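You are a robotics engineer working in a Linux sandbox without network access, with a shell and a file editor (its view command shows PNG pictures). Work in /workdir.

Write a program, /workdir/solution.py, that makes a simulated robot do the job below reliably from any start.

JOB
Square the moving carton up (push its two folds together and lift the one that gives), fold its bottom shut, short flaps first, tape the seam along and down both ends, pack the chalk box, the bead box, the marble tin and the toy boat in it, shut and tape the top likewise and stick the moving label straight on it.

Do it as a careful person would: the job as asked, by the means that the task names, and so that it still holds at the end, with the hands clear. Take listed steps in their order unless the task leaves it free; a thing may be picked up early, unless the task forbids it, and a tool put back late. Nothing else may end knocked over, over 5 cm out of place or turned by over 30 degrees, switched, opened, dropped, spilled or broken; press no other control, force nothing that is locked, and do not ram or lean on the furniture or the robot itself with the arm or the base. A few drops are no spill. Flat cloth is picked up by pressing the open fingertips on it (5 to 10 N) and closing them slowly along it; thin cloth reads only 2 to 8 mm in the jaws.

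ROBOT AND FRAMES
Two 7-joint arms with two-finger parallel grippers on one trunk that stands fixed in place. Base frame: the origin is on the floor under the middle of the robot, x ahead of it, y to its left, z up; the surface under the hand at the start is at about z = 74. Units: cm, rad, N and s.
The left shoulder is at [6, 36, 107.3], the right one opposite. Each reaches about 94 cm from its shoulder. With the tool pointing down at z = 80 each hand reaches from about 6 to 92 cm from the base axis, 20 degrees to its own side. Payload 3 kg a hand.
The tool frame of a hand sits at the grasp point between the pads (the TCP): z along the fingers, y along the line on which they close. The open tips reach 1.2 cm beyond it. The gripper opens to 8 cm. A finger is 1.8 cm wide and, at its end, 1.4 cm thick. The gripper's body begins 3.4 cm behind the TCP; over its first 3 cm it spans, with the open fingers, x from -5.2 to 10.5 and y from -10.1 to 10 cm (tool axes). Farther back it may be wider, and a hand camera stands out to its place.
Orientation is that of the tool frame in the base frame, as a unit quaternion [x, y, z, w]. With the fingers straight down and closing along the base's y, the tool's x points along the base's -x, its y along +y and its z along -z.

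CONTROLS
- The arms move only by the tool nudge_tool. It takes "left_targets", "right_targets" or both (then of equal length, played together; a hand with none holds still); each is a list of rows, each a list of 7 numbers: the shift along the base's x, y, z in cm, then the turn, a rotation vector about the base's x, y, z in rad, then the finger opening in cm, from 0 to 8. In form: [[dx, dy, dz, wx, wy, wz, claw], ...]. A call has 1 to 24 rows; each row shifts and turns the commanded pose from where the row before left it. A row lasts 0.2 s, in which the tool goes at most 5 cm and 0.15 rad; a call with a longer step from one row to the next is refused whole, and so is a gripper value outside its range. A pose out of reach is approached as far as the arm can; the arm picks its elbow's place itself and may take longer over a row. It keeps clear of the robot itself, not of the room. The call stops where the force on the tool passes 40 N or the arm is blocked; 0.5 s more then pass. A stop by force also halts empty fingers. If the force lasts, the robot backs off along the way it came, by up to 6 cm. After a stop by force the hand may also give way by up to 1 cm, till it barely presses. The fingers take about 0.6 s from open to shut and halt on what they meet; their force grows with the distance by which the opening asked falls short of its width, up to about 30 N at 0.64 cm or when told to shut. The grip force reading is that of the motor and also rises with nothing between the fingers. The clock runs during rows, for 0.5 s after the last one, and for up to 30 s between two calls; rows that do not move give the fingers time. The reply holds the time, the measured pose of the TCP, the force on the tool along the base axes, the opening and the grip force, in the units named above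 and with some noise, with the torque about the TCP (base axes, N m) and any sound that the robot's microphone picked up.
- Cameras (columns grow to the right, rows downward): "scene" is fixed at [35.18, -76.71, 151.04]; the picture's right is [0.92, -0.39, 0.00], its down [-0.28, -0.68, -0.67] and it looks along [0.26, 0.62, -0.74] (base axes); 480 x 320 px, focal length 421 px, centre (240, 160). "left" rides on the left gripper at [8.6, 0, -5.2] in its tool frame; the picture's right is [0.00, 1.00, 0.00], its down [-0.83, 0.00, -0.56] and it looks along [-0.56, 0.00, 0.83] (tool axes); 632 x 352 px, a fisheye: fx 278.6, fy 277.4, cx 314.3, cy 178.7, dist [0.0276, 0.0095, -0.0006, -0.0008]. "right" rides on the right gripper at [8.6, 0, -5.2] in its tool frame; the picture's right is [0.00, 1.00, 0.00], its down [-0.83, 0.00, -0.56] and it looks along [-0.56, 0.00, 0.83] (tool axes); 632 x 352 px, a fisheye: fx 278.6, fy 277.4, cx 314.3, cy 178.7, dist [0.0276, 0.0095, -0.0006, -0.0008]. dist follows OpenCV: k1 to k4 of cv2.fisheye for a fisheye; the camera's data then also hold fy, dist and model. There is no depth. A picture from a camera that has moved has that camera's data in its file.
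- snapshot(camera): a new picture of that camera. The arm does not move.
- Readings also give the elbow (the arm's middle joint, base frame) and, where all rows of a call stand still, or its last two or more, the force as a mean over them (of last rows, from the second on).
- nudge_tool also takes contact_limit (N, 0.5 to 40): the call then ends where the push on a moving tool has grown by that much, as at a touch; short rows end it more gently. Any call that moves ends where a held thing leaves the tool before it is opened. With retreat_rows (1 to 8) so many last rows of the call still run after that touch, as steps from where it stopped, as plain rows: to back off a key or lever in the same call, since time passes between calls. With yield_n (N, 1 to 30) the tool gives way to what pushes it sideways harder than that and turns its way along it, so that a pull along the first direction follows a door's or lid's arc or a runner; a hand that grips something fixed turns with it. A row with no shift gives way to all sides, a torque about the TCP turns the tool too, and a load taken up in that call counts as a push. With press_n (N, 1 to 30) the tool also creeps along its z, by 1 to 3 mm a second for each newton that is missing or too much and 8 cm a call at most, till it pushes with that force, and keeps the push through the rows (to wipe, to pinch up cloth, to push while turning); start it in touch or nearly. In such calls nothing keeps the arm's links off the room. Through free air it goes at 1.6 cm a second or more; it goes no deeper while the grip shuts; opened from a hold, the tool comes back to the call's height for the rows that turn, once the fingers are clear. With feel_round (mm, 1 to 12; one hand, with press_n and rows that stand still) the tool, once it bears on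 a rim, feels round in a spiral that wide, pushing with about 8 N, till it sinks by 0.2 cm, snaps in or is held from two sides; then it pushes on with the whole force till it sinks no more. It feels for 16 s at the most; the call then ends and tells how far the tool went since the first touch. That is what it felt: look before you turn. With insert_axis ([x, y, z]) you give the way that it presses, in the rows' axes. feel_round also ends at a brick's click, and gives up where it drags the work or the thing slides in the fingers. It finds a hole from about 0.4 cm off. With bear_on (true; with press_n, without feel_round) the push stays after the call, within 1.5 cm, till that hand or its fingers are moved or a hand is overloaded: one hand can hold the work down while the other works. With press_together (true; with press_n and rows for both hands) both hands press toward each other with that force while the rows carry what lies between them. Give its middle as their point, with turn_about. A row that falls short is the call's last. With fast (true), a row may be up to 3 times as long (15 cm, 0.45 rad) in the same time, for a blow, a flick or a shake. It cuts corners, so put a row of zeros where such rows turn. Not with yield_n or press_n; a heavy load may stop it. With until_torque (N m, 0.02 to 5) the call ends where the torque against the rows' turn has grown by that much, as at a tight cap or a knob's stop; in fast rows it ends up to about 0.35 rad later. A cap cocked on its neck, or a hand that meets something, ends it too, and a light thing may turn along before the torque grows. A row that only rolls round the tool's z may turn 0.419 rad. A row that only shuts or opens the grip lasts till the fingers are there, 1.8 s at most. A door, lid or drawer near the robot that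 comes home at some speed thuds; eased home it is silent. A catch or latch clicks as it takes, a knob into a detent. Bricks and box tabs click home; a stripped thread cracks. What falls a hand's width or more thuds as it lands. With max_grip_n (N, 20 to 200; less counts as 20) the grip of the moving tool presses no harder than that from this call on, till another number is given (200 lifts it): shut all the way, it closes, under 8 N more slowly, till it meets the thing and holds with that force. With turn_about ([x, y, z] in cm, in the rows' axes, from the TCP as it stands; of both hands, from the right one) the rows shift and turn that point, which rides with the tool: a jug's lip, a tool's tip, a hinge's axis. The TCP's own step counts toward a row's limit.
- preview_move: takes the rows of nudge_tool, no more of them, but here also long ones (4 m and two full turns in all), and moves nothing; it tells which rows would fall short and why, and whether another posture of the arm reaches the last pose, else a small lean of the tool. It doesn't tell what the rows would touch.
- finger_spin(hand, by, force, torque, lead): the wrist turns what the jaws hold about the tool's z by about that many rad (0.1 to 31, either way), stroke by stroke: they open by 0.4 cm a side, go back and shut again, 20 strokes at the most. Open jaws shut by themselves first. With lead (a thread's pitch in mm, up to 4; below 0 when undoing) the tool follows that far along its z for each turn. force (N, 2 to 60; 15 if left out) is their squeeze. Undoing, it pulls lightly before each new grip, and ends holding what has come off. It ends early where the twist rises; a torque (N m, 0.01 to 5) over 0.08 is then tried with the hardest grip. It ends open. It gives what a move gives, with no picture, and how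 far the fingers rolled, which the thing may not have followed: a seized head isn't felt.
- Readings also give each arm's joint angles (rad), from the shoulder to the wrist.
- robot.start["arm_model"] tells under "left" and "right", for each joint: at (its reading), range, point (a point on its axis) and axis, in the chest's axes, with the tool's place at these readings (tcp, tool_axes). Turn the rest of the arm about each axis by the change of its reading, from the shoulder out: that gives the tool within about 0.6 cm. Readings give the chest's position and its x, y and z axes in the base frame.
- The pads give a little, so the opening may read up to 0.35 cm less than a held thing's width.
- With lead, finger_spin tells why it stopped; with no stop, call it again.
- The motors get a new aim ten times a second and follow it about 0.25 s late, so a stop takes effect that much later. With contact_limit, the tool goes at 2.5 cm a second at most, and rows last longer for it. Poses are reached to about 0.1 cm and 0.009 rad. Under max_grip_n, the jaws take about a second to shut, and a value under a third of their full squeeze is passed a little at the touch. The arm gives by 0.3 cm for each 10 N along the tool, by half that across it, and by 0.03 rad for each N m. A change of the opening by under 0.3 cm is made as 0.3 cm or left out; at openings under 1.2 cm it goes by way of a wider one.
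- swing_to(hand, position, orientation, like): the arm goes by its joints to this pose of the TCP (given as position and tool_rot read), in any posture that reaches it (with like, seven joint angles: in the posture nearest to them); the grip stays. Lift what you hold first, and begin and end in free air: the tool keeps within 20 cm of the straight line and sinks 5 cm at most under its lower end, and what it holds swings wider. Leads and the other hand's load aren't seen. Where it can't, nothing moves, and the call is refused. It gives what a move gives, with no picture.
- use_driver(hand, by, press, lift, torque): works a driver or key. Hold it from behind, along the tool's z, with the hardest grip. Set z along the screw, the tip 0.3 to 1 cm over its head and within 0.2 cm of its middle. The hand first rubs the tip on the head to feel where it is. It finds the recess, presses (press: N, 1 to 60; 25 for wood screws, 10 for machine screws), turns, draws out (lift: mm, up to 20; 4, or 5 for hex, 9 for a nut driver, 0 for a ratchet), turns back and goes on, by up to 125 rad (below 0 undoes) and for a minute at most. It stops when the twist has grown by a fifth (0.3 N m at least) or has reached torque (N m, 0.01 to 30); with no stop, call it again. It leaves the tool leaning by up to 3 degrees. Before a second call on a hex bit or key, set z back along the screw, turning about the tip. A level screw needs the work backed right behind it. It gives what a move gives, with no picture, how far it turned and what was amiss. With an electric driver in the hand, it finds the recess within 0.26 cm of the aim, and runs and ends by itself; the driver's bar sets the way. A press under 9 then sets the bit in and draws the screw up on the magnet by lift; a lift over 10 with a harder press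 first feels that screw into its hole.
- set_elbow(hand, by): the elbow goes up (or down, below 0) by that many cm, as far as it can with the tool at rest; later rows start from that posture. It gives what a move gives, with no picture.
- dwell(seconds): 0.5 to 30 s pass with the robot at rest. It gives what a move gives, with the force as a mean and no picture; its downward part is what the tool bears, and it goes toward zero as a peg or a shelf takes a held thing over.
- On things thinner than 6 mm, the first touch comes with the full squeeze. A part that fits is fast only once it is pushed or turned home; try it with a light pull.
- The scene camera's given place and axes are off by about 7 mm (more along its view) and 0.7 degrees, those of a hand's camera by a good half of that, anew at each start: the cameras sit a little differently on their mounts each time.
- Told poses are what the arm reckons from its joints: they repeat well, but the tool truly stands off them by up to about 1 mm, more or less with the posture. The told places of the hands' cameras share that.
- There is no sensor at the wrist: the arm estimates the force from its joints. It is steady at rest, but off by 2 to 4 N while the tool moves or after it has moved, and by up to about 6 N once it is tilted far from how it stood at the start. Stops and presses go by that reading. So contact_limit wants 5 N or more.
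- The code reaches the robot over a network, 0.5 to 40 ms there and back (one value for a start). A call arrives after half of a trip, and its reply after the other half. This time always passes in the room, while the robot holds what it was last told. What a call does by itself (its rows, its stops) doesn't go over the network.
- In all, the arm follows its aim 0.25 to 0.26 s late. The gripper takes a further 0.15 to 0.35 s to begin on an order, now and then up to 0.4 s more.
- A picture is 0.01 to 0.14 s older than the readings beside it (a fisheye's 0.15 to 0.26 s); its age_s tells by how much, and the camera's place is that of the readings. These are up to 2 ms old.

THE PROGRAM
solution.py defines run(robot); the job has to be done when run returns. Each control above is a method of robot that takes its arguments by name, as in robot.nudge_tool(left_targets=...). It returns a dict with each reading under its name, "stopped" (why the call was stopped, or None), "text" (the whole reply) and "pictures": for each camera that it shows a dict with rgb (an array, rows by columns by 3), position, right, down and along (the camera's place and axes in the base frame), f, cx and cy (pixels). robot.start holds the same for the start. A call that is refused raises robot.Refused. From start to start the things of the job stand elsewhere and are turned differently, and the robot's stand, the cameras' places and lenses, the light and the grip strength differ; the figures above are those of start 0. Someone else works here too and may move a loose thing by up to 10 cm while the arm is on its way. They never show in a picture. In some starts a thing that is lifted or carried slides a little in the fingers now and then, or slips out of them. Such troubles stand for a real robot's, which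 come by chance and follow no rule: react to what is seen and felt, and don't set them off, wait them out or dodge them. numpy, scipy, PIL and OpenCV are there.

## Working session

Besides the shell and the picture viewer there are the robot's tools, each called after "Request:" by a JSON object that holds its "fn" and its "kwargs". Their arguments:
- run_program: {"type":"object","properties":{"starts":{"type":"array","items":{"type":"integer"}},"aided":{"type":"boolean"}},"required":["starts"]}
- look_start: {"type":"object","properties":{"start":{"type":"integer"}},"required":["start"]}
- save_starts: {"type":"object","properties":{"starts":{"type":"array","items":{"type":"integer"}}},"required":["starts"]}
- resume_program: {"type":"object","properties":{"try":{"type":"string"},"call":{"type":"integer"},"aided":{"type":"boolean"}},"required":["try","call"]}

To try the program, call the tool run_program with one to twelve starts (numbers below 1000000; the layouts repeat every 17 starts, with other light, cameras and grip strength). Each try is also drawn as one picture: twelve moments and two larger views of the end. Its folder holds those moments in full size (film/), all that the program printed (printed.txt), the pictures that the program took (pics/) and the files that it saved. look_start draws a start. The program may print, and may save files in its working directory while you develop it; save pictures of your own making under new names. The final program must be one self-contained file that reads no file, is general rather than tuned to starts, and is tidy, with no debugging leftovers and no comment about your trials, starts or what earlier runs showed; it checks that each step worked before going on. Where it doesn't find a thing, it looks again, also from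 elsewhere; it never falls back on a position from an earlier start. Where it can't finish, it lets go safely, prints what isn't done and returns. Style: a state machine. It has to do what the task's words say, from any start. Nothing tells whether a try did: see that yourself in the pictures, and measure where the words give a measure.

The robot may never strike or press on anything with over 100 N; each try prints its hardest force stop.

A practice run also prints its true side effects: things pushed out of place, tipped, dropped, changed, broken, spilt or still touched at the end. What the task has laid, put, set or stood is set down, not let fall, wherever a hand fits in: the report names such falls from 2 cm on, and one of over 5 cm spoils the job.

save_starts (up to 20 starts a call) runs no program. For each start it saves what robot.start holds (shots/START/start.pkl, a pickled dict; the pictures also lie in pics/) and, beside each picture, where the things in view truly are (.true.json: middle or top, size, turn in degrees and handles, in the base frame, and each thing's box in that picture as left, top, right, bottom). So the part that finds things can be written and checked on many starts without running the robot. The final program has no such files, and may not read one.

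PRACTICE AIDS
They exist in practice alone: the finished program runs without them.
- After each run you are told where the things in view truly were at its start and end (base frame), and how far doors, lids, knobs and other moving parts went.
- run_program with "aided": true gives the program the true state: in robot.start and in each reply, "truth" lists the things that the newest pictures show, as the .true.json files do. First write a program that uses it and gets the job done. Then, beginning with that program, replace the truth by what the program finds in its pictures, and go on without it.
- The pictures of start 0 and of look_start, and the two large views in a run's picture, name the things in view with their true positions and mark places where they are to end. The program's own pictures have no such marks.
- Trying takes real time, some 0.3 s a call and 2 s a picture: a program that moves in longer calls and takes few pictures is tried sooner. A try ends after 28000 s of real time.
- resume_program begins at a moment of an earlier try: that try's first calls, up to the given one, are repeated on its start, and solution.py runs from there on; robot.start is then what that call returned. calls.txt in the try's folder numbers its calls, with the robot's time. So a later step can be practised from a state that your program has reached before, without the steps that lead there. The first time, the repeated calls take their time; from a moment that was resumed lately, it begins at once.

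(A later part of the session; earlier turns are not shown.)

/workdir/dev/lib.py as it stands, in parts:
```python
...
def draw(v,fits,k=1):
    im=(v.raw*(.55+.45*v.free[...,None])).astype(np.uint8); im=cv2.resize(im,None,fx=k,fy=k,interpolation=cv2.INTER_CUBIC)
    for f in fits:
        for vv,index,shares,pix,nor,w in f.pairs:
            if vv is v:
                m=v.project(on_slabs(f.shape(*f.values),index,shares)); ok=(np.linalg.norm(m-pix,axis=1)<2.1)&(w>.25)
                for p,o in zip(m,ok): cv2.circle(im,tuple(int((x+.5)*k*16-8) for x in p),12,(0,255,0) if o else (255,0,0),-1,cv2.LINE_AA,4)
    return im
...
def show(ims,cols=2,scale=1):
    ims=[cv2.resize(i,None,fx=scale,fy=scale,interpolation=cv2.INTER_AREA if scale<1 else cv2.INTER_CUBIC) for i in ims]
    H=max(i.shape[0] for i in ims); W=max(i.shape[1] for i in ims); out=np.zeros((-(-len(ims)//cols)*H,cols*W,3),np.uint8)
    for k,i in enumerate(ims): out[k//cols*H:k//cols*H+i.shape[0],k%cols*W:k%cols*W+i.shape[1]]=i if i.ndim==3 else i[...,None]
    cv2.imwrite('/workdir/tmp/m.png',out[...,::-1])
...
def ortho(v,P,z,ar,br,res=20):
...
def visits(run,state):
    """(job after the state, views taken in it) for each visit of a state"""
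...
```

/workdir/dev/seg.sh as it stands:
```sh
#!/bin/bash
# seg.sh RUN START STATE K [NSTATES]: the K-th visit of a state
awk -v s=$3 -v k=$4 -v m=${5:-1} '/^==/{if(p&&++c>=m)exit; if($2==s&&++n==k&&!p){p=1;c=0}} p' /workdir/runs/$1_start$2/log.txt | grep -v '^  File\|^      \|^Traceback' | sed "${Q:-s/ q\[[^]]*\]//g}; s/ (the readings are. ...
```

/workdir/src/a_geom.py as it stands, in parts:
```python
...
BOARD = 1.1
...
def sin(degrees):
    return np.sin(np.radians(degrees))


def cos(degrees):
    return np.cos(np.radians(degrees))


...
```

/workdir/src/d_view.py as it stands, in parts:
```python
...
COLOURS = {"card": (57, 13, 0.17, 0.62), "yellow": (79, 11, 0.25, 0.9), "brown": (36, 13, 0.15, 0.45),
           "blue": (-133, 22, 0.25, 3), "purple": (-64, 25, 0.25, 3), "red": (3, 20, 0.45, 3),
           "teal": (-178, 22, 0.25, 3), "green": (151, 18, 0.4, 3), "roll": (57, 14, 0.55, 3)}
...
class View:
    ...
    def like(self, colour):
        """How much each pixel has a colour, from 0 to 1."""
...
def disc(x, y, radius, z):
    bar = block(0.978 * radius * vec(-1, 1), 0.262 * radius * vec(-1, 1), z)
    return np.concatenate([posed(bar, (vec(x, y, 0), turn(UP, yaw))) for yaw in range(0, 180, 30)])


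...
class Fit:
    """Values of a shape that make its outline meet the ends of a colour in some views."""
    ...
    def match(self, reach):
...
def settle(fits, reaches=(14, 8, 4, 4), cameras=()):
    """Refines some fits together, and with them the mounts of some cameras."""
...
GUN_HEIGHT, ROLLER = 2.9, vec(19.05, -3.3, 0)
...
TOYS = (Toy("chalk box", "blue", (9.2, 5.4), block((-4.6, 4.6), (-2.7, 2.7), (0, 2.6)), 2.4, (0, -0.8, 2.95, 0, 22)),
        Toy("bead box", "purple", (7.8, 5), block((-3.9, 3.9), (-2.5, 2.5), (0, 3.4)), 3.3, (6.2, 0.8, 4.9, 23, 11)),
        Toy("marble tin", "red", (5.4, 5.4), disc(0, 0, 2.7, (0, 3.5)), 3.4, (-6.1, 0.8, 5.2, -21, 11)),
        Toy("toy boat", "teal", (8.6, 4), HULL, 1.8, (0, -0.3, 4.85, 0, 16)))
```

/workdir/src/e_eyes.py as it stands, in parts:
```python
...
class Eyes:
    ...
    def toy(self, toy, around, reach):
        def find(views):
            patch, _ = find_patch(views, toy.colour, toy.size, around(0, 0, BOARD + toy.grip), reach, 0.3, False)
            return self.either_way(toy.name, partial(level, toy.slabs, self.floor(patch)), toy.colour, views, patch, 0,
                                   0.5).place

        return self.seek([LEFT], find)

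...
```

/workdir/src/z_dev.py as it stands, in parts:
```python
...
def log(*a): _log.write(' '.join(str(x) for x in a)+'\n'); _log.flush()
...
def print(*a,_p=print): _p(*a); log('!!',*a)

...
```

View /workdir/tmp/m.png

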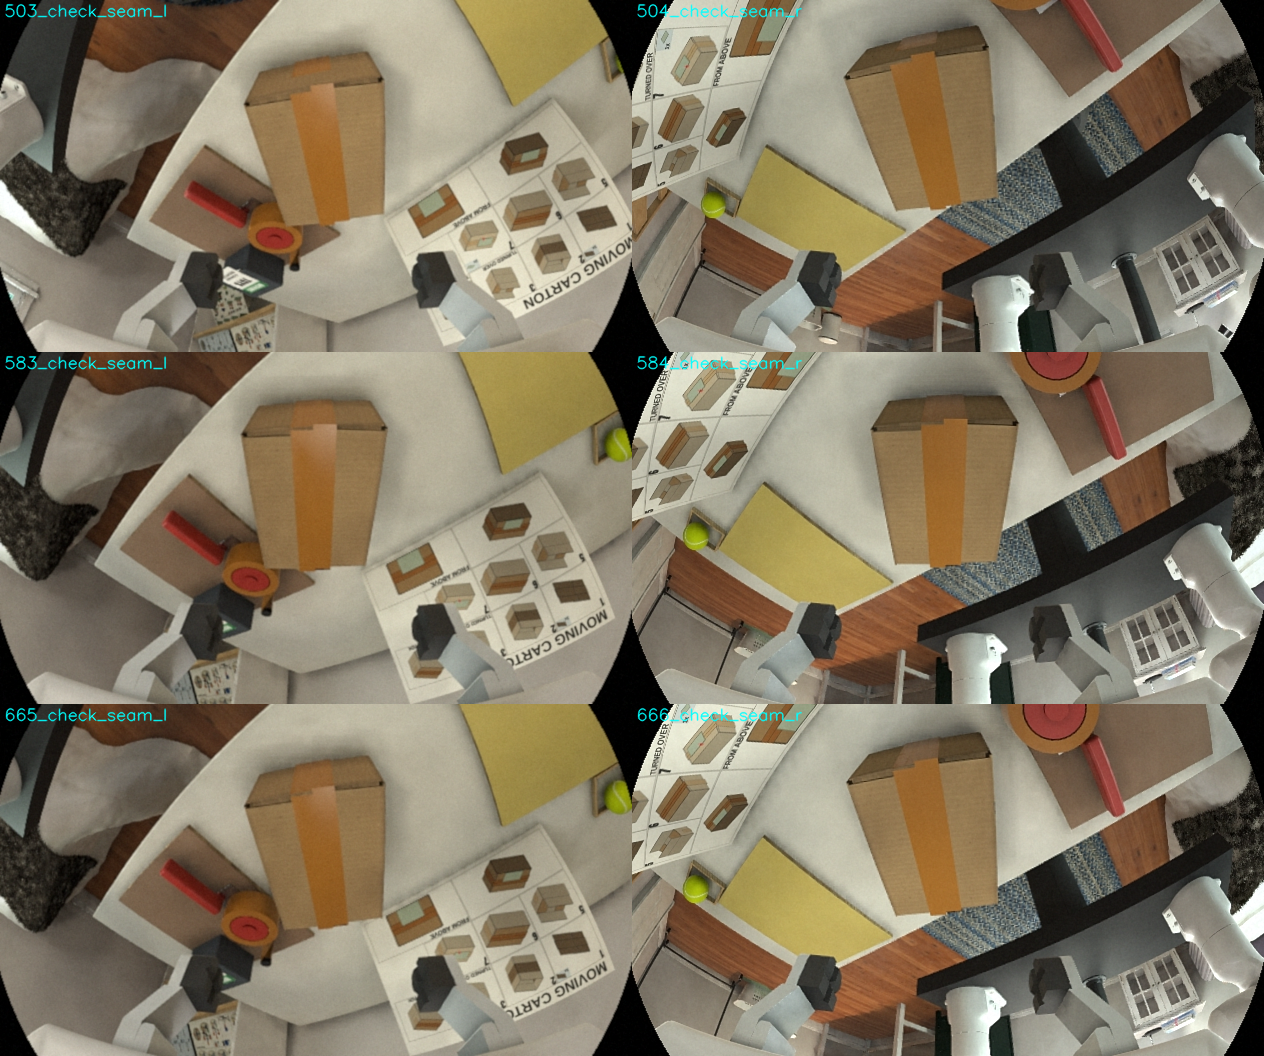

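```bash
cd /workdir && dev/seg.sh 066 54 hold_shut 2 1 | grep 'fit\|  A'; echo ---; W=110 dev/seg.sh 066 54 tape 3 1 | cut -d' ' -f1,3-; dev/seg.sh 066 54 hold_shut 3 1 | grep 'fit\|  A';  echo ---; W=110 dev/seg.sh 066 54 tape 4 1 | cut -d' ' -f1,3- | grep -n heard; for s in 51 53 54; do for k in 1 2 3 4 5 6 7 8 9 10 11 12 13; do dev/seg.sh 066 $s tape $k | awk '/^#/{n++} /snap/{printf "snap@%d ",n} END{if(n)print "/",n}' | tr '\n' ';'; done; echo; done
```

```text
   fit [57.4 3.0 132.8 92.8 89.8 87.0 89.9 86.6] 0.92
   fit [57.5 3.0 132.8 92.9 90.0 86.6 89.6 86.8] 0.93
   A bbf=90 btf=87 bw=92 fbf=90 ftf=86 lbf=90 ltf=90 lw=88 rtf=90 ([62.7, 8.3, 79.2], -48.0, 90) [57.0, 3.2, 74.8]
---
== 534 701s
#535 R[82.5 -15.4 91.2] F[-4.0 1.1 -3.8] o2.2 
#536 R[82.3 -15.2 91.2] F[-2.5 0.7 -5.8] o2.2 
#537 R[82.2 -15.1 91.2] F[-0.9 2.4 -5.4] o2.2 
#538 R[81.9 -14.9 91.2] F[0.1 0.2 -5.8] o2.2 
#539 R[81.8 -14.8 91.2] F[0.9 -0.4 -6.7] o2.2 heard: rip
#540 R[83.6 -16.2 93.5] F[-3.9 0.6 -7.0] o2.2 heard: rip
#541 sw R[81.6 -14.5 97.5] F[-2.2 0.4 -6.0] o2.2 
#542 sw R[79.1 -12.5 100.8] F[-3.6 0.5 -5.9] o2.2 
#543 sw R[75.9 -10.1 103.5] F[-1.7 2.2 -7.6] o2.2 
#544 sw R[72.5 -7.3 105.4] F[-2.6 -0.1 -4.6] o2.2 
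#545 sw R[68.7 -4.2 106.2] F[-0.9 -1.0 -6.0] o2.2 
#546 R[68.7 -4.2 105.9] F[-0.6 -0.7 -5.0] o2.2 
#547 R[68.7 -4.3 105.7] F[-3.0 1.4 -7.7] o2.2 
#548 R[68.7 -4.2 105.5] F[-2.9 1.4 -6.2] o2.2 
#549 R[68.7 -4.2 105.2] F[-1.6 2.4 -5.9] o2.2 
#550 R[68.7 -4.2 105.0] F[-2.0 1.4 -4.3] o2.2 
#551 R[68.6 -4.2 105.0] F[-1.7 0.9 0.8] o2.2 heard: rip
#552 R[60.5 2.3 105.1] F[-1.0 -0.5 4.3] o2.2 heard: rip, rip
#553 L[61.7 15.1 89.3] F[-0.2 -0.6 0.2] o6.0 
#554 R[48.0 12.3 104.5] F[-3.0 -1.7 3.6] o2.2 heard: rip, rip, rip
#555 R[35.4 22.4 91.9] F[-1.4 1.1 -7.7] o2.2 
#556 L[59.0 11.7 87.3] F[-0.5 -0.6 1.7] o6.0 
#557 L[59.1 11.7 86.0] F[-4.6 1.4 10.4] o6.0 
#558 R[35.6 22.3 91.9] F[-0.8 -0.4 -7.1] o2.2 
#559 R[35.8 22.2 91.9] F[-1.9 0.0 -6.5] o2.2 
#560 R[36.0 21.9 91.9] F[-3.2 1.0 -5.5] o2.2 
#561 R[36.1 21.9 92.0] F[-5.9 1.1 -3.6] o2.2 heard: rip
#562 R[36.1 21.8 92.0] F[-6.1 3.0 -4.4] o2.2 
#563 R[36.1 21.8 90.6] F[-7.8 3.0 -5.5] o2.2 
#564 R[36.1 21.8 89.0] F[-5.8 4.2 -6.1] o2.2 heard: rip
#565 R[36.2 21.8 87.4] F[-5.7 3.7 -5.8] o2.2 heard: rip
#566 R[45.2 14.5 98.5] F[-6.1 4.7 -6.0] o2.2 heard: snap
#567 R[39.5 19.2 99.2] F[-2.6 1.6 -6.1] o2.2 
#568 L[56.4 30.8 96.2] F[-1.5 -0.7 0.3] o6.0 R[39.6 19.1 111.2] F[-3.2 0.1 -6.0] o2.2 
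#569 R[59.9 2.9 113.2] F[-2.7 -1.2 -5.7] o2.2 
   fit [59.7 2.8 141.3 92.8 88.3 86.1 85.8 86.2] 0.90
   fit [59.7 2.8 141.3 92.8 90.0 85.7 85.9 85.8] 0.91
   A bbf=90 btf=90 bw=93 fbf=90 ftf=90 lbf=90 ltf=90 lw=87 rtf=90 ([64.1, 8.8, 79.2], -39.0, 90) [59.3, 2.8, 74.8]
---
6:#618 R[82.0 -14.8 91.3] F[-0.4 -1.9 -6.9] o2.2 heard: rip
9:#621 R[83.4 -15.8 93.5] F[-2.9 0.0 -5.4] o2.3 heard: rip
19:#631 R[68.9 -4.2 105.0] F[-2.1 -0.7 -0.8] o2.2 heard: rip
21:#633 R[60.6 2.2 105.1] F[-1.5 -0.7 7.8] o2.2 heard: rip, rip, rip
23:#635 R[48.1 12.2 104.5] F[-2.4 -1.0 6.7] o2.2 heard: rip, rip, rip
37:#649 R[39.5 19.0 99.2] F[-2.5 0.7 -5.5] o2.2 heard: snap
snap@37 / 40;snap@36 / 39;snap@36 / 39;snap@34 / 37;snap@33 / 36;snap@34 / 37;snap@35 / 38;snap@36 / 39;snap@36 / 38;
snap@32 / 35;snap@32 / 35;snap@32 / 35;snap@30 / 33;snap@32 / 35;snap@33 / 36;snap@31 / 34;snap@32 / 35;snap@32 / 35;snap@33 / 36;snap@31 / 34;snap@15 snap@31 / 34;snap@32 / 35;
snap@34 / 37;snap@18 snap@35 / 37;snap@32 / 35;snap@36 / 38;
```

```bash
cd /workdir && cat > dev/strips.py <<'E'
import sys,re,glob,numpy as np
for d in sorted(sum([glob.glob('/workdir/runs/%s*'%r) for r in sys.argv[1:]],[])):
    txt=open(d+'/log.txt').read().split('\n== '); yaw=None
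    for i,seg in enumerate(txt):
        fits=re.findall(r'fit \[([^\]]*)\]',seg)
        if seg.startswith('hold_shut') and fits: b0=np.array(fits[-1].split(),float)
        if not seg.startswith('tape '): continue
        rows=[]
        for l in seg.split('\n'):
            m=re.match(r'#\d+ \d+s( sw)? R\[([^\]]*)\] F\[([^\]]*)\] o([\d.]+)',l)
            if m: rows.append((bool(m[1]),np.array(m[2].split(),float),np.array(m[3].split(),float),float(m[4]),'S'*l.count('snap')+'r'*l.count('rip')))
            elif ' L[' in l: rows.append(None)
        a=np.array([np.cos(np.radians(b0[2])),np.sin(np.radians(b0[2])),0])
        sw=[k for k,r in enumerate(rows) if r and r[0]]; L=[k for k,r in enumerate(rows) if r is None]
        first=rows[:sw[0]]; f0=np.median([r[2] for r in first[:3]],0); top=rows[sw[-1]+1:L[0]]; far=rows[L[2]+1:L[3]]; f1=np.mean([rows[L[1]-1][2],far[0][2]],0)
        nx=[s for s in txt[i:] if s.startswith('check_seam')]; b1=np.array(re.findall(r'fit \[([^\]]*)\]',nx[0])[-1].split(),float) if nx else b0
        print(d[-11:],'z%.0f'%first[0][1][2],'first %d:'%(len(first)-1),' '.join('%.0f%s'%(-(r[2]-f0)@a,r[4]) for r in first[-4:]),'| top',' '.join(r[4] or '.' for r in top[-3:]),'| far',' '.join('%.0f/%.0f%s'%((r[2]-f1)@a,(r[2]-f1)[2],r[4]) for r in far),'| d',np.round(b1[:3]-b0[:3],1))
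E
python3 dev/strips.py 066
```

```text
066_start51 z98 first 6: -1 2 5r -2r | top . r rr | far 0/-0 1/0 1/1 1/1 1/0 4/1 6/2 11/12 1/2r 4/1 7/1r 8/3r 7/1S 0/-1 | d [ 0.8 -0.3  3.2]
066_start51 z99 first 5: 0 2 4r -1r | top . r rr | far 1/-0 2/-0 1/-1 1/-0 1/-0 3/2r 5/4r 7/12 -1/1 3/1 5/1r 4/0r 7/0S 0/0 | d [ 1.2 -0.3  3.9]
066_start51 z99 first 7: 3 3 5 -2r | top . . rrr | far 1/-1 0/-1 -0/-1 1/-1 3/1 6/2r 4/2 6/1 5/3r 4/1r 4/2S -0/-0 | d [0.5 0.  2.4]
066_start51 z99 first 6: -0r 3 6 -0r | top . r rr | far -0/-0 0/-1 0/-0 1/-0 2/-1 5/1 5/2r 5/0r 2/2r 6/2S 0/-1 | d [ 0.4 -0.1  0.9]
066_start51 z91 first 6: -1 1 4r -2r | top . r rr | far 0/-0 1/-2 2/-2 2/-2 6/-0 7/-0r 5/0r 5/-1r 8/-1S 0/-2 | d [ 0.5  0.2 -0.8]
066_start51 z91 first 5: 0 3 5r -2r | top . r rr | far 1/0 1/0 1/-0 1/-0 1/0 4/1r 5/3 8/12 10/12 -1/-0r -1/0S -1/-2 | d [ 1.8 -0.3  6.7]
066_start51 z91 first 5: 0 3 4r -2r | top r . rrr | far 1/0 0/-1 0/-1 0/-2 1/-2 3/-2 4/-0 5/0r 5/-0r 4/1r 4/-1S -1/-1 | d [ 0.3 -0.4 -0.4]
066_start51 z91 first 5: 0 2 5r -1r | top . r rr | far -1/0 0/1 1/0 0/0 -0/-1 3/0 5/2 9/13 -0/-1r -0/-1 4/-0 3/1 5/-2S -1/-1 | d [ 0.7 -0.5  2.5]
066_start51 z91 first 6: 1 3 6r -1r | top . r rrr | far 1/-0 0/-1 -1/-0 -1/-1 -1/-1 2/1 6/2 9/14 13/12 13/12 0/-0r -0/-1S | d [ 2.2 -0.3  9. ]
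066_start53 z98 first 6: 3 5r 7 -2r | top . r rrr | far -0/-0 0/-0 2/2 4/1r 9/2 6/4 6/4r 5/2r 7/0S -1/-0 | d [ 0.1 -0.2 -0.3]
066_start53 z99 first 5: 1 3r 6 -3r | top . r rrr | far 0/-1 2/0 2/-3 1/1 5/0r 8/2 6/0 8/1r 5/2r 8/1S 1/1 | d [ 0.  -0.4  0.4]
066_start53 z98 first 4: 0 1 5r -1r | top r . rrr | far 1/-1 0/-2 -1/-1 0/-1 4/1 6/1r 5/0 7/-0 6/-1r 4/0r 5/-1S -1/-2 | d [ 0.3 -0.4  1.5]
066_start53 z91 first 5: -1 1 5r -2r | top . r rrr | far 0/-0 -1/-2 0/-0 2/-0 3/-1r 5/2r 4/1r 6/0S 1/0 | d [-0.1 -0.3  0.6]
066_start53 z91 first 5: -0 4 5r -0r | top . r rr | far 2/0 2/-1 1/-0 4/-1 7/1r 4/0 9/0 7/-0r 10/1r 7/1S 1/1 | d [ 0.1 -0.3  0.9]
066_start53 z91 first 6: 1 3r 7 -2r | top . r rrr | far 1/1 1/0 -1/2 2/1 5/3r 3/3 4/4 8/4r 6/0r 7/4S -2/0 | d [ 0.  -0.4  1. ]
066_start53 z91 first 4: -1 0 5 3 | top r . rr | far 1/0 1/-0 1/0 5/1 6/2 6/-0r 4/-0r 9/0 8/0r 6/-0S 1/1 | d [ 0.1 -0.4  0.7]
066_start53 z91 first 5: -1 3 5r -0r | top . r rr | far -0/0 1/-0 0/0 -1/0 4/2 1/-0r 8/2 6/2r 7/1r 4/1S -3/0 | d [ 0.2 -0.2  0.3]
066_start53 z91 first 6: 2 4r 6 -1r | top . r rr | far -1/-0 1/2 -0/2 2/1 5/5 7/12 10/14 -0/2r 2/0S -1/1 | d [ 0.8 -0.2  4. ]
066_start53 z91 first 6: 0 3r 4 -6r | top r . rr | far 0/0 2/-1 2/1 5/2 5/0r 7/-0 8/1r 8/-0r 6/1S 2/-0 | d [-0.1 -0.1  0.9]
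066_start53 z91 first 4: 0 2 3 -0r | top . r rrr | far 1/0 3/1 1/-1 2/1 3/2r 6/3 9/1 6/1r 7/3r 7/1S 1/1 | d [ 0.1 -0.4  0.3]
066_start53 z91 first 4: 0 1 4 -2r | top . Sr rr | far -0/-1 -0/-0 1/-1 0/-0 4/2 8/3 7/2r 5/2r 7/1r 5/1S 2/-0 | d [ 0.1 -0.4  0.4]
066_start53 z91 first 6: -0 3r 5 -1r | top . . rrr | far -0/-1 1/-2 1/-0 5/1r 4/2 6/0 5/1r 4/0r 5/2S -2/1 | d [ 0.  -0.1  0.4]
066_start54 z99 first 7: 1 2r 5 -2r | top . r rr | far 1/0 -0/-0 0/0 2/2 5/3r 5/1 4/1r 6/2 3/2r 2/2S 1/0 | d [-0.1 -0.2  1. ]
066_start54 z91 first 6: -0 2 5r 0 | top . Sr rr | far -0/1 2/0 0/1 4/3 4/5 6/6 10/7 10/9 13/10 1/2 1/2S | d [ 2.2 -0.4  9.2]
066_start54 z91 first 5: 0 3 4r -1r | top . r rr | far -1/0 0/1 2/2 4/4r 6/3 7/2 6/1r 6/2r 7/1S 2/1 | d [ 0.1 -0.2  0.6]
066_start54 z91 first 7: 2r 3 4 -1r | top r . rrr | far 1/-1 1/2 0/0 3/1 3/1 4/2 9/9 12/11 11/8 -1/1 -0/2S | d [1.9 0.  7.9]
```

```bash
cd /workdir && cat > tmp/g.py <<'E'
exec(open('/workdir/dev/lib.py').read())
ims=[]
for st in (51,54):
  for j,vs in visits('066_start%d'%st,'take_gun'):
    g=j.gun
    for v in vs[:2]:
        ims.append(ortho(v,g,BOARD+GUN_HEIGHT,(10,23),(-7,6),40))
    break
show(ims,2,1)
E
python3 tmp/g.py
```

```text
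(no output)
```

View /workdir/tmp/m.png

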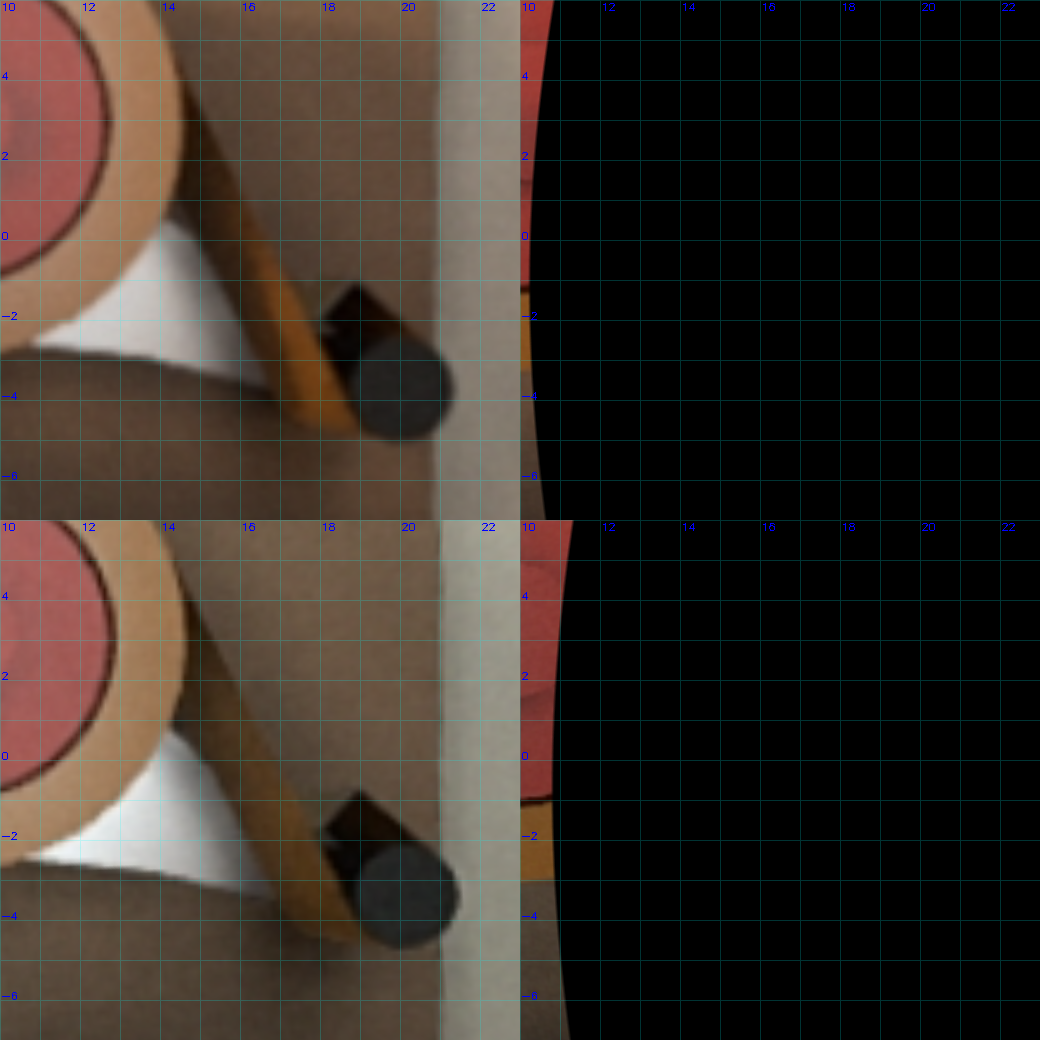

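```bash
cd /workdir && sed -n 262,283p src/p_job.py; Q='s/ F\[[^]]*\]//g' W=200 dev/seg.sh 066 52 stand_up 1 2 | cut -d' ' -f1,3-; grep -h '^#' runs/0{5,6}*_start{35,18,1}/log.txt 2>/dev/null | head -0; ls -d runs/*_start{35,18}
```

```text
            side = SIDE[hand]
            crease = box(side * (hold[hand] - 7.5 * cos(shear)), -side * 7.675 * sin(shear), self.rim - 0.1)
            tilt = turn(box.a, side * bend)
            return crease + 5.8 * tilt @ UP, tilt @ leaning(side * box.a, 12), opening

        def both(stages):
            return {hand: [pinching(hand, self.work, *stage) for stage in stages] for hand in HANDS}

        arms.enter({hand: [raised(pinching(hand, self.box, self.shear, 0, 5), 12 * UP + 6 * SIDE[hand] * self.box.a),
                           pinching(hand, self.work, 70), pinching(hand, self.work, 90, 55)] for hand in free})
        box, shear, _ = self.eyes.box(free, True, [(*self.box.values, self.shear + 5, *self.flaps)])
        if LEFT not in free:
            hold[LEFT] = box.local(arms.pose(LEFT)[0])[0] + 7.5 * cos(shear)
        take = {hand: pinching(hand, box, shear, -self.flaps[1 + SIDE[hand]], 5) for hand in free}
        arms.move({hand: [raised(pose, 6 * UP + 1.2 * SIDE[hand] * box.a), pose] for hand, pose in take.items()}, step=3)
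        self.pinch(free)
        arms.move(both([(s,) for s in [*steps(shear, 136, 8), 136, 136, *steps(136, 90, 8)]]), step=2)
        arms.move(both([(90, bend) for bend in (15, 30, 45, 55, 55, 40, 25)]))
        arms.grip({hand: 5 for hand in HANDS})
        self.box, self.shear, self.flaps = self.work, 90, vec(-24, 0, -24, 0)
        arms.move({hand: [withdrawn(arms.aim[hand], 5), self.over_box(hand)] for hand in HANDS}, strict=False)
        return "check_open"
== 60 80s
#62 L[61.4 -2.2 99.3] o2.0 q[-0.3 0.9 1.2 1.6 -0.8 1.3 -0.5] R[61.3 -42.3 99.4] o2.0 q[1.1 0.4 -1.3 2.1 0.5 1.0 1.1] 
#64 L[45.6 -14.8 98.3] o5.0 q[0.2 0.5 1.0 2.2 -2.2 1.3 0.8] 
#65 sw R[64.9 -43.5 106.0] o2.0 q[1.0 0.4 -1.3 1.9 0.4 1.2 -0.6] 
#66 sw R[67.3 -44.0 112.3] o2.0 q[0.9 0.4 -1.2 1.7 0.4 1.3 -2.3] 
#67 R[67.3 -44.0 112.4] o2.0 q[0.9 0.4 -1.2 1.7 0.4 1.3 -2.3] 
#69 L[45.6 -16.6 97.9] o5.0 q[0.2 0.6 1.0 2.1 -2.2 1.3 0.8] R[67.3 -42.1 112.0] o2.0 q[0.9 0.4 -1.2 1.7 0.4 1.3 -2.3] 
#70 L[45.5 -16.6 85.9] o5.0 q[0.4 0.8 0.8 2.1 -2.3 1.4 0.9] 
  confirm carton [60.7 -1.1 -88.9 35.6]
  fit [60.8 -1.5 -89.1 36.3] 0.86
  A bw=143 lw=37 rw=37 ([61.0, -12.3, 74.2], -89.0, 0) [56.5, -12.4, 81.8]
#72 L[50.4 -16.4 84.6] o5.0 q[0.3 0.9 0.7 2.0 -2.4 1.3 0.9] 
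#73 L[50.4 -16.4 84.7] o0.3 q[0.3 0.9 0.7 2.0 -2.4 1.4 0.9] 
#74 L[67.9 -14.1 100.3] o0.3 q[0.1 1.1 1.1 1.0 -0.9 1.3 -0.2] 
#75 L[67.8 -14.1 97.5] o0.3 q[0.1 1.1 1.1 1.1 -0.9 1.2 -0.2] 
#76 L[67.8 -14.1 97.5] o0.3 q[0.1 1.1 1.1 1.1 -0.9 1.2 -0.2] 
== 76 101s
#77 sw R[61.6 -38.2 130.1] o2.0 q[-0.3 0.1 0.5 1.4 -0.5 1.8 -2.4] 
#78 sw R[62.9 -26.6 109.4] o2.0 q[-1.2 0.9 1.7 1.8 -0.7 1.4 -1.3] 
#79 R[62.9 -26.5 109.5] o5.0 q[-1.2 0.9 1.7 1.8 -0.7 1.4 -1.3] 
#81 R[62.9 -26.5 109.5] o5.0 q[-1.2 0.9 1.7 1.8 -0.7 1.4 -1.3] 
  fit [63.6 -18.9 110.4 46.8 0.7 -2.2 -0.0 0.0] 0.83
  A bw=133 lw=47 rw=47 ([56.4, -16.1, 86.7], -69.0, 90) [63.6, -13.4, 91.1]
#83 R[59.4 -23.5 97.4] o5.0 q[-1.2 0.9 1.5 2.1 -0.8 1.2 -1.2] 
#84 R[59.3 -23.5 97.5] o0.3 q[-1.2 0.9 1.5 2.1 -0.8 1.2 -1.2] 
#85 L[68.4 -7.0 97.5] o0.3 q[-0.2 1.1 1.2 1.4 -0.9 1.1 -0.2] R[59.9 -27.8 97.5] o0.3 q[-1.2 0.9 1.5 2.1 -0.8 1.2 -1.3] 
#86 L[70.8 -6.1 96.9] o0.3 q[0.2 1.4 1.1 0.4 -0.5 1.7 -0.5] R[57.3 -28.7 96.8] o0.3 q[-1.6 1.0 1.5 2.5 -1.3 0.6 -1.2] left hand out of reach: row 4 (row 4: the arm is stretched; short by 0.3 cm a
!! square: a move ended early (out of reach)
#87 L[70.8 -6.2 96.9] o3.4 q[0.3 1.4 1.1 0.3 -0.5 1.7 -0.5] 
#88 R[57.3 -28.8 96.6] o3.3 q[-1.6 1.0 1.5 2.5 -1.3 0.6 -1.2] 
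#89 L[71.0 -5.8 97.5] o3.3 q[0.2 1.3 1.0 0.5 -0.4 1.7 -0.5] R[56.6 -29.4 98.1] o3.3 q[-1.6 1.0 1.6 2.5 -1.2 0.6 -1.2] left hand out of reach: row 1 (row 1: the arm is stretched; short by 0.9 cm a
runs/042_start18
runs/059_start35
```

```bash
cd /workdir && for s in 51 52 53 54; do echo "-- $s"; awk '/^==/{s=$2} /confirm/{c=$0; getline; f=$0; getline; sub(/^ *confirm /,"",c); sub(/^ *fit /,"",f); print s, c, f}' runs/066_start$s/log.txt | python3 -c "
import sys,re,numpy as np
out={}
for l in sys.stdin:
    m=re.findall(r'\[([^\]]*)\]',l); a=np.array(m[0].split(),float); b=np.array(m[1].split(),float); k=l.split(' [')[0]
    out.setdefault(k,[]).append('%.1f/%s'%(np.hypot(*(a-b)[:2]),l.split()[-1][1:]))
for k,v in out.items(): print('  ',k,*v[:6])
"; done
```

```text
-- 51
-- 52
   stand_up carton 0.4/.86
-- 53
   stand_up carton 0.3/.85
   fold_short carton 0.1/.97 0.2/.72
   fold_long carton 0.0/.87 0.1/.73 0.2/.67 0.1/.75
   put_back carton 0.1/.94 0.1/.83
   take_gun tape gun 0.2/.49 0.3/.49 0.3/.50 0.3/.54 0.4/.44 0.3/.47
   turn_over carton 0.1/.76
   spread carton 0.1/.90 0.0/.84
   take_toy chalk box 0.3/.71
   pack_toy carton 0.1/.84 0.1/.85 0.4/.88 0.1/.88
   take_toy bead box 0.2/.66
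   take_toy marble tin 0.3/.29
   take_toy toy boat 0.4/.79
-- 54Traceback (most recent call last):
  File "<string>", line 5, in <module>
    m=re.findall(r'\[([^\]]*)\]',l); a=np.array(m[0].split(),float); b=np.array(m[1].split(),float); k=l.split(' [')[0]
                                                                       ~~~~~~~~^^^^^^^^^^^^^^^^^^^^
ValueError: could not convert string to float: '68.9,'
Traceback (most recent call last):
  File "<string>", line 5, in <module>
    m=re.findall(r'\[([^\]]*)\]',l); a=np.array(m[0].split(),float); b=np.array(m[1].split(),float); k=l.split(' [')[0]
                                                                       ~~~~~~~~^^^^^^^^^^^^^^^^^^^^
ValueError: could not convert string to float: '70.0,'
```

```bash
cd /workdir && cat > dev/confirms.py <<'E'
import sys,re,glob,numpy as np
out={}
for d in sorted(sum([glob.glob('/workdir/runs/%s*'%r) for r in sys.argv[1:]],[])):
    c=None
    for l in open(d+'/log.txt'):
        if l.startswith('=='): s=l.split()[1]
        if l.startswith('   confirm'): c=l
        if l.startswith('   fit') and c:
            a,b=(np.array(re.findall(r'\[([^\]]*)\]',x)[0].split(),float) for x in (c,l))
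            out.setdefault(s+' '+c[11:].split(' [')[0],[]).append((float(l.split()[-1]),np.hypot(*(a-b)[:2]),d[-2:])); c=None
for k,v in out.items(): v.sort(); print('%-22s n=%d'%(k,len(v)),*['%s:%.1f/%.2f'%(s,d,a) for a,d,s in v[:5]],' maxd %.1f'%max(d for a,d,s in v if a>.25))
E
python3 dev/confirms.py 066; cat > tmp/c.py <<'E'
exec(open('/workdir/dev/lib.py').read())
ims=[]
for st in (51,53,54):
  for j,vs in visits('066_start%d'%st,'take_toy'):
    if j.before['todo'][0].endswith('tin'):
        v=vs[-1]; t=v.truth['marble tin']; toy=TOYS[2]
        f=settle([Fit(partial(level,toy.slabs,BOARD),'red',[v],(*t['centre'][:2],0),(1,1,3),.4)]); print(st,f.values,t['centre'],f.agreement)
        ims+=[draw(v,[f])[120:,130:500],(v.like('red')*255).astype(np.uint8)[120:,130:500]]; break
show(ims,2,1.3)
E
python3 tmp/c.py
```

```text
stand_up carton        n=4 53:0.3/0.85 52:0.4/0.86 54:0.4/0.86 51:0.6/0.87  maxd 0.6
fold_short carton      n=6 53:0.2/0.72 51:0.1/0.74 54:0.1/0.76 54:0.2/0.91 51:0.2/0.93  maxd 0.2
fold_long carton       n=8 53:0.2/0.67 54:0.1/0.68 53:0.1/0.73 53:0.1/0.75 54:0.2/0.78  maxd 0.2
take_gun tape gun      n=26 53:0.4/0.44 53:0.1/0.45 54:0.2/0.45 51:0.4/0.45 51:0.2/0.46  maxd 0.6
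turn_over carton       n=3 54:0.2/0.58 51:0.1/0.72 53:0.1/0.76  maxd 0.2
spread carton          n=6 54:0.3/0.74 54:0.1/0.80 51:0.2/0.83 53:0.0/0.84 51:0.0/0.88  maxd 0.3
take_toy chalk box     n=3 54:0.3/0.55 51:0.2/0.71 53:0.3/0.71  maxd 0.3
pack_toy carton        n=12 53:0.1/0.84 54:0.1/0.84 54:0.2/0.84 51:0.3/0.84 53:0.1/0.85  maxd 0.6
take_toy bead box      n=3 54:0.3/0.54 53:0.2/0.66 51:0.1/0.79  maxd 0.3
take_toy marble tin    n=6 51:0.2/0.16 51:0.1/0.20 51:0.1/0.21 54:0.0/0.28 51:0.1/0.28  maxd 0.3
take_toy toy boat      n=3 54:0.1/0.64 51:0.1/0.78 53:0.4/0.79  maxd 0.4
take_label label       n=2 51:0.3/0.88 54:0.4/0.88  maxd 0.4
stick_label carton     n=2 54:0.3/0.62 51:0.1/0.64  maxd 0.3
put_back carton        n=2 53:0.1/0.83 53:0.1/0.94  maxd 0.1
51 [62.7 27.  -0.1] [63.0, 27.3, 76.8] 0.2328767123287671
53 [53.1 37.  -0.2] [53.4, 37.1, 76.8] 0.20253164556962025
54 [63.3 42.8 -0.7] [63.5, 43.0, 76.8] 0.2558139534883721
```

View /workdir/tmp/m.png

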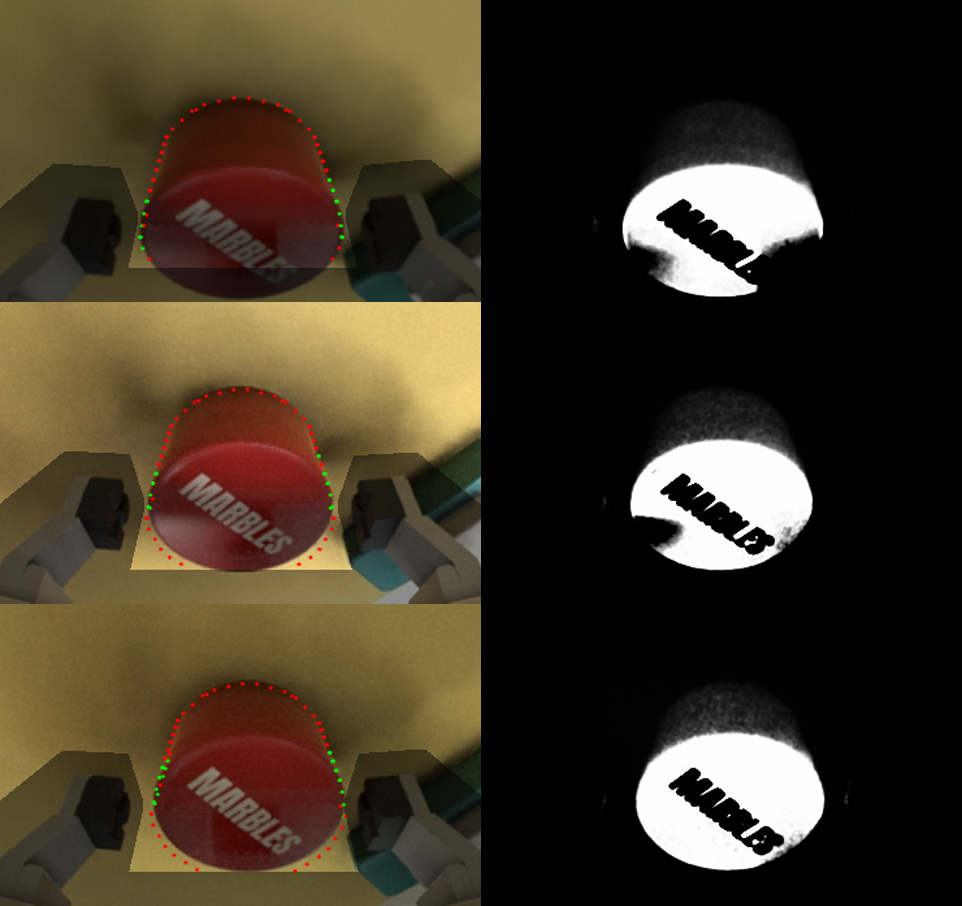

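```bash
cd /workdir && cat > tmp/c.py <<'E'
exec(open('/workdir/dev/lib.py').read())
for col in ((3,20,.45,3),(14,26,.45,3),(18,28,.45,3)):
  COLOURS['tin']=col
  for h in (3.5,3.65):
   print(col,h,end=': ')
   for st in (51,53,54):
    for j,vs in visits('066_start%d'%st,'take_toy'):
      if j.before['todo'][0].endswith('tin'):
       for v in vs[-2:]:
        t=v.truth['marble tin']
        f=settle([Fit(partial(level,disc(0,0,2.7,(0,h)),BOARD),'tin',[v],(*t['centre'][:2],0),(1,1,3),.4)]); print((f.values[:2]-t['centre'][:2]),'%.2f'%f.agreement,end=' ')
       break
   print()
E
python3 tmp/c.py; echo; dev/seg.sh 066 53 fold_long 1 2 | cut -d' ' -f1,3-| tail -22;  dev/seg.sh 066 53 fold_long 3 1| cut -d' ' -f1,3-; dev/seg.sh 066 54 turn_over 1 2| cut -d' ' -f1,3-
```

```text
(3, 20, 0.45, 3) 3.5: [-0.2 -0.4] 0.63 [-0.3 -0.3] 0.23 [-0.1  0. ] 0.61 [-0.3 -0.1] 0.20 [-0.2 -0.2] 0.59 [-0.2 -0.2] 0.26 
(3, 20, 0.45, 3) 3.65: [-0.1 -0.4] 0.60 [-0.3 -0.3] 0.22 [-0.2  0. ] 0.62 [-0.3 -0.2] 0.24 [-0.2 -0.2] 0.59 [-0.2 -0.2] 0.27 
(14, 26, 0.45, 3) 3.5: [-0.2 -0.4] 0.71 [-0.3 -0.3] 0.54 [-0.1  0.1] 0.62 [-0.3 -0.1] 0.51 [-0.2 -0.2] 0.69 [-0.2 -0.2] 0.68 
(14, 26, 0.45, 3) 3.65: [-0.1 -0.4] 0.69 [-0.3 -0.3] 0.52 [-0.1  0.1] 0.63 [-0.3 -0.2] 0.54 [-0.2 -0.2] 0.70 [-0.2 -0.2] 0.64 
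(18, 28, 0.45, 3) 3.5: [-0.2 -0.4] 0.78 [-0.3 -0.3] 0.65 [-0.1  0.1] 0.77 [-0.2 -0.1] 0.56 [-0.2 -0.2] 0.80 [-0.2 -0.2] 0.69 
(18, 28, 0.45, 3) 3.65: [-0.2 -0.4] 0.77 [-0.3 -0.3] 0.62 [-0.1  0.1] 0.79 [-0.3 -0.1] 0.57 [-0.2 -0.2] 0.80 [-0.2 -0.2] 0.68 

== 119 153s
#122 L[69.4 3.8 109.8] F[0.4 -0.6 -1.2] o0.0 R[54.8 -7.0 106.9] F[1.5 -0.5 0.1] o8.0 
#123 L[69.4 3.9 100.9] F[-0.3 0.5 -0.5] o0.0 R[54.7 -7.0 97.8] F[0.5 -1.8 -0.4] o8.0 
  confirm carton [58.1 -4.5 127.0 86.1 -23.0 64.1 -23.9 60.2]
  fit [58.1 -4.5 126.7 87.1 -23.7 63.7 -24.3 60.4] 0.87
  A bbf=-24 bw=94 fbf=-24 lbf=57 lw=86 rbf=58 rw=86 ([51.7, -8.7, 86.6], -53.0, 90) [57.9, -4.1, 91.1]
#126 L[69.4 3.8 97.9] F[-0.8 -1.6 1.5] o0.0 R[54.8 -6.9 92.5] F[1.8 -1.8 4.6] o8.0 
#127 L[61.0 -2.5 95.5] F[5.9 3.4 3.3] o0.0 
#128 R[50.9 -18.0 98.0] F[1.7 -0.3 0.3] o0.0 
#129 L[60.7 -2.7 93.5] F[0.5 0.5 5.0] o0.0 
#130 R[59.6 -11.4 93.3] F[3.2 -0.1 4.7] o0.0 
#131 L[59.0 6.1 106.3] F[-0.6 0.1 0.3] o0.0 
== 131 173s
#133 L[54.7 2.5 106.4] F[-0.3 -0.1 -0.3] o8.0 
#134 L[54.6 2.3 100.9] F[-0.3 -0.6 0.6] o8.0 
#135 L[53.4 1.5 95.8] F[0.7 4.4 35.2] o8.0 
#136 L[53.5 1.4 96.0] F[1.1 -0.5 7.9] o8.0 stopped in row 2 (left hand): the force on the tool passed its limit at 42 N
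!! hold_shut: a move ended early (stopped in row 2 (left hand): the force on the tool passed its limit at 42 N
#137 L[52.4 3.3 104.5] F[-1.3 -1.8 -0.5] o8.0 R[57.6 -13.0 104.6] F[0.5 -1.3 -0.1] o0.0 
== 598 794s
#601 L[71.5 5.1 99.4] F[0.8 -1.4 -1.0] o0.0 R[54.3 -7.0 99.6] F[2.6 -2.7 1.1] o8.0 
#602 L[71.5 5.1 90.3] F[1.9 -0.5 -1.4] o0.0 R[54.3 -6.9 90.5] F[2.3 0.6 1.1] o8.0 
  confirm carton [57.6 -4.6 125.0 91.9 -64.4 52.2 -59.3 52.3]
  fit [57.6 -4.4 124.9 92.9 -67.7 52.4 -60.8 52.4] 0.67
  A bbf=90 btf=-65 bw=92 ftf=-63 ltf=53 lw=88 rbf=90 rtf=56 rw=88 ([63.8, 0.1, 79.5], -55.0, 91) [57.5, -4.2, 74.9]
#605 L[71.5 5.1 87.3] F[0.2 -0.1 0.2] o0.0 R[54.3 -6.9 85.1] F[1.8 -1.3 4.8] o8.0 
#606 L[60.4 -2.6 88.2] F[5.7 2.2 0.3] o0.0 
#607 R[54.2 -7.0 90.7] F[5.1 -0.1 5.0] o8.0 stopped in row 4 (left hand): the force on the tool passed its limit at 45 N
!! fold_long: a move ended early (stopped in row 4 (left hand): the force on the tool passed its limit at 45 N
#608 L[60.5 -2.8 90.1] F[2.8 0.3 0.6] o4.0 
#609 R[53.9 -7.4 88.8] F[2.4 -1.2 0.4] o8.0 
#610 L[62.4 -1.6 106.8] F[1.1 -1.5 -0.8] o4.0 R[54.1 -7.4 102.8] F[3.3 -0.9 -0.1] o8.0 
== 204 280s
#206 L[49.3 20.2 109.2] F[0.4 -1.3 -0.8] o8.0 R[66.3 -12.5 109.2] F[0.2 2.5 -0.5] o8.0 
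#207 sw L[46.0 4.2 94.1] F[-1.4 2.3 7.0] o8.0 
#208 sw L[39.3 -13.2 119.0] F[-1.6 -1.2 0.4] o8.0 
#209 sw L[40.4 -1.7 93.0] F[-3.1 -5.0 8.2] o7.8 
#210 sw L[44.0 17.8 102.0] F[0.0 -1.8 0.0] o8.0 
#211 L[44.0 17.7 101.8] F[-0.5 -2.1 -0.3] o8.0 
#214 R[71.5 -10.4 101.8] F[-3.0 -0.1 0.0] o8.0 
#215 L[44.0 16.5 101.6] F[-0.6 -1.9 -0.6] o8.0 R[71.4 -9.3 101.5] F[0.1 0.0 0.2] o8.0 
#216 L[46.1 14.7 90.1] F[-0.1 -2.6 -0.4] o8.0 R[70.4 -7.4 92.0] F[-0.6 -0.3 2.8] o8.0 stopped in row 3 (right hand): the force on the tool passed its limit at 44 N
!! turn_over: a move ended early (stopped in row 3 (right hand): the force on the tool passed its limit at 44 N
#217 L[43.4 17.1 104.7] F[-0.7 -2.5 -0.6] o8.0 R[72.8 -10.2 104.6] F[-1.2 0.7 -2.1] o8.0 
== 217 301s
#219 L[43.4 17.1 104.7] F[-0.4 -2.3 -0.1] o8.0 R[72.6 -10.2 104.6] F[-0.7 1.3 -0.8] o8.0 
#220 sw L[44.6 16.1 108.0] F[0.2 -2.9 0.3] o8.0 
#221 sw L[49.0 19.8 109.3] F[-0.4 -0.9 -0.4] o8.0 
#222 L[49.0 19.9 109.3] F[-0.7 -0.8 -0.4] o8.0 
#225 R[66.4 -12.8 109.1] F[0.2 0.0 0.0] o8.0 
#226 L[48.9 11.8 107.7] F[-1.8 -1.4 -0.4] o8.0 R[66.3 -4.7 107.6] F[-0.1 2.0 0.3] o8.0 
  fit [61.6 3.1 125.6 85.5 93.0 90.3 86.3 98.0] 0.65
  A bbf=90 bw=93 fbf=90 lbf=90 lw=87 rbf=90 rw=87 ([55.2, -0.8, 86.6], -57.0, 90) [61.6, 3.3, 91.1]
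```

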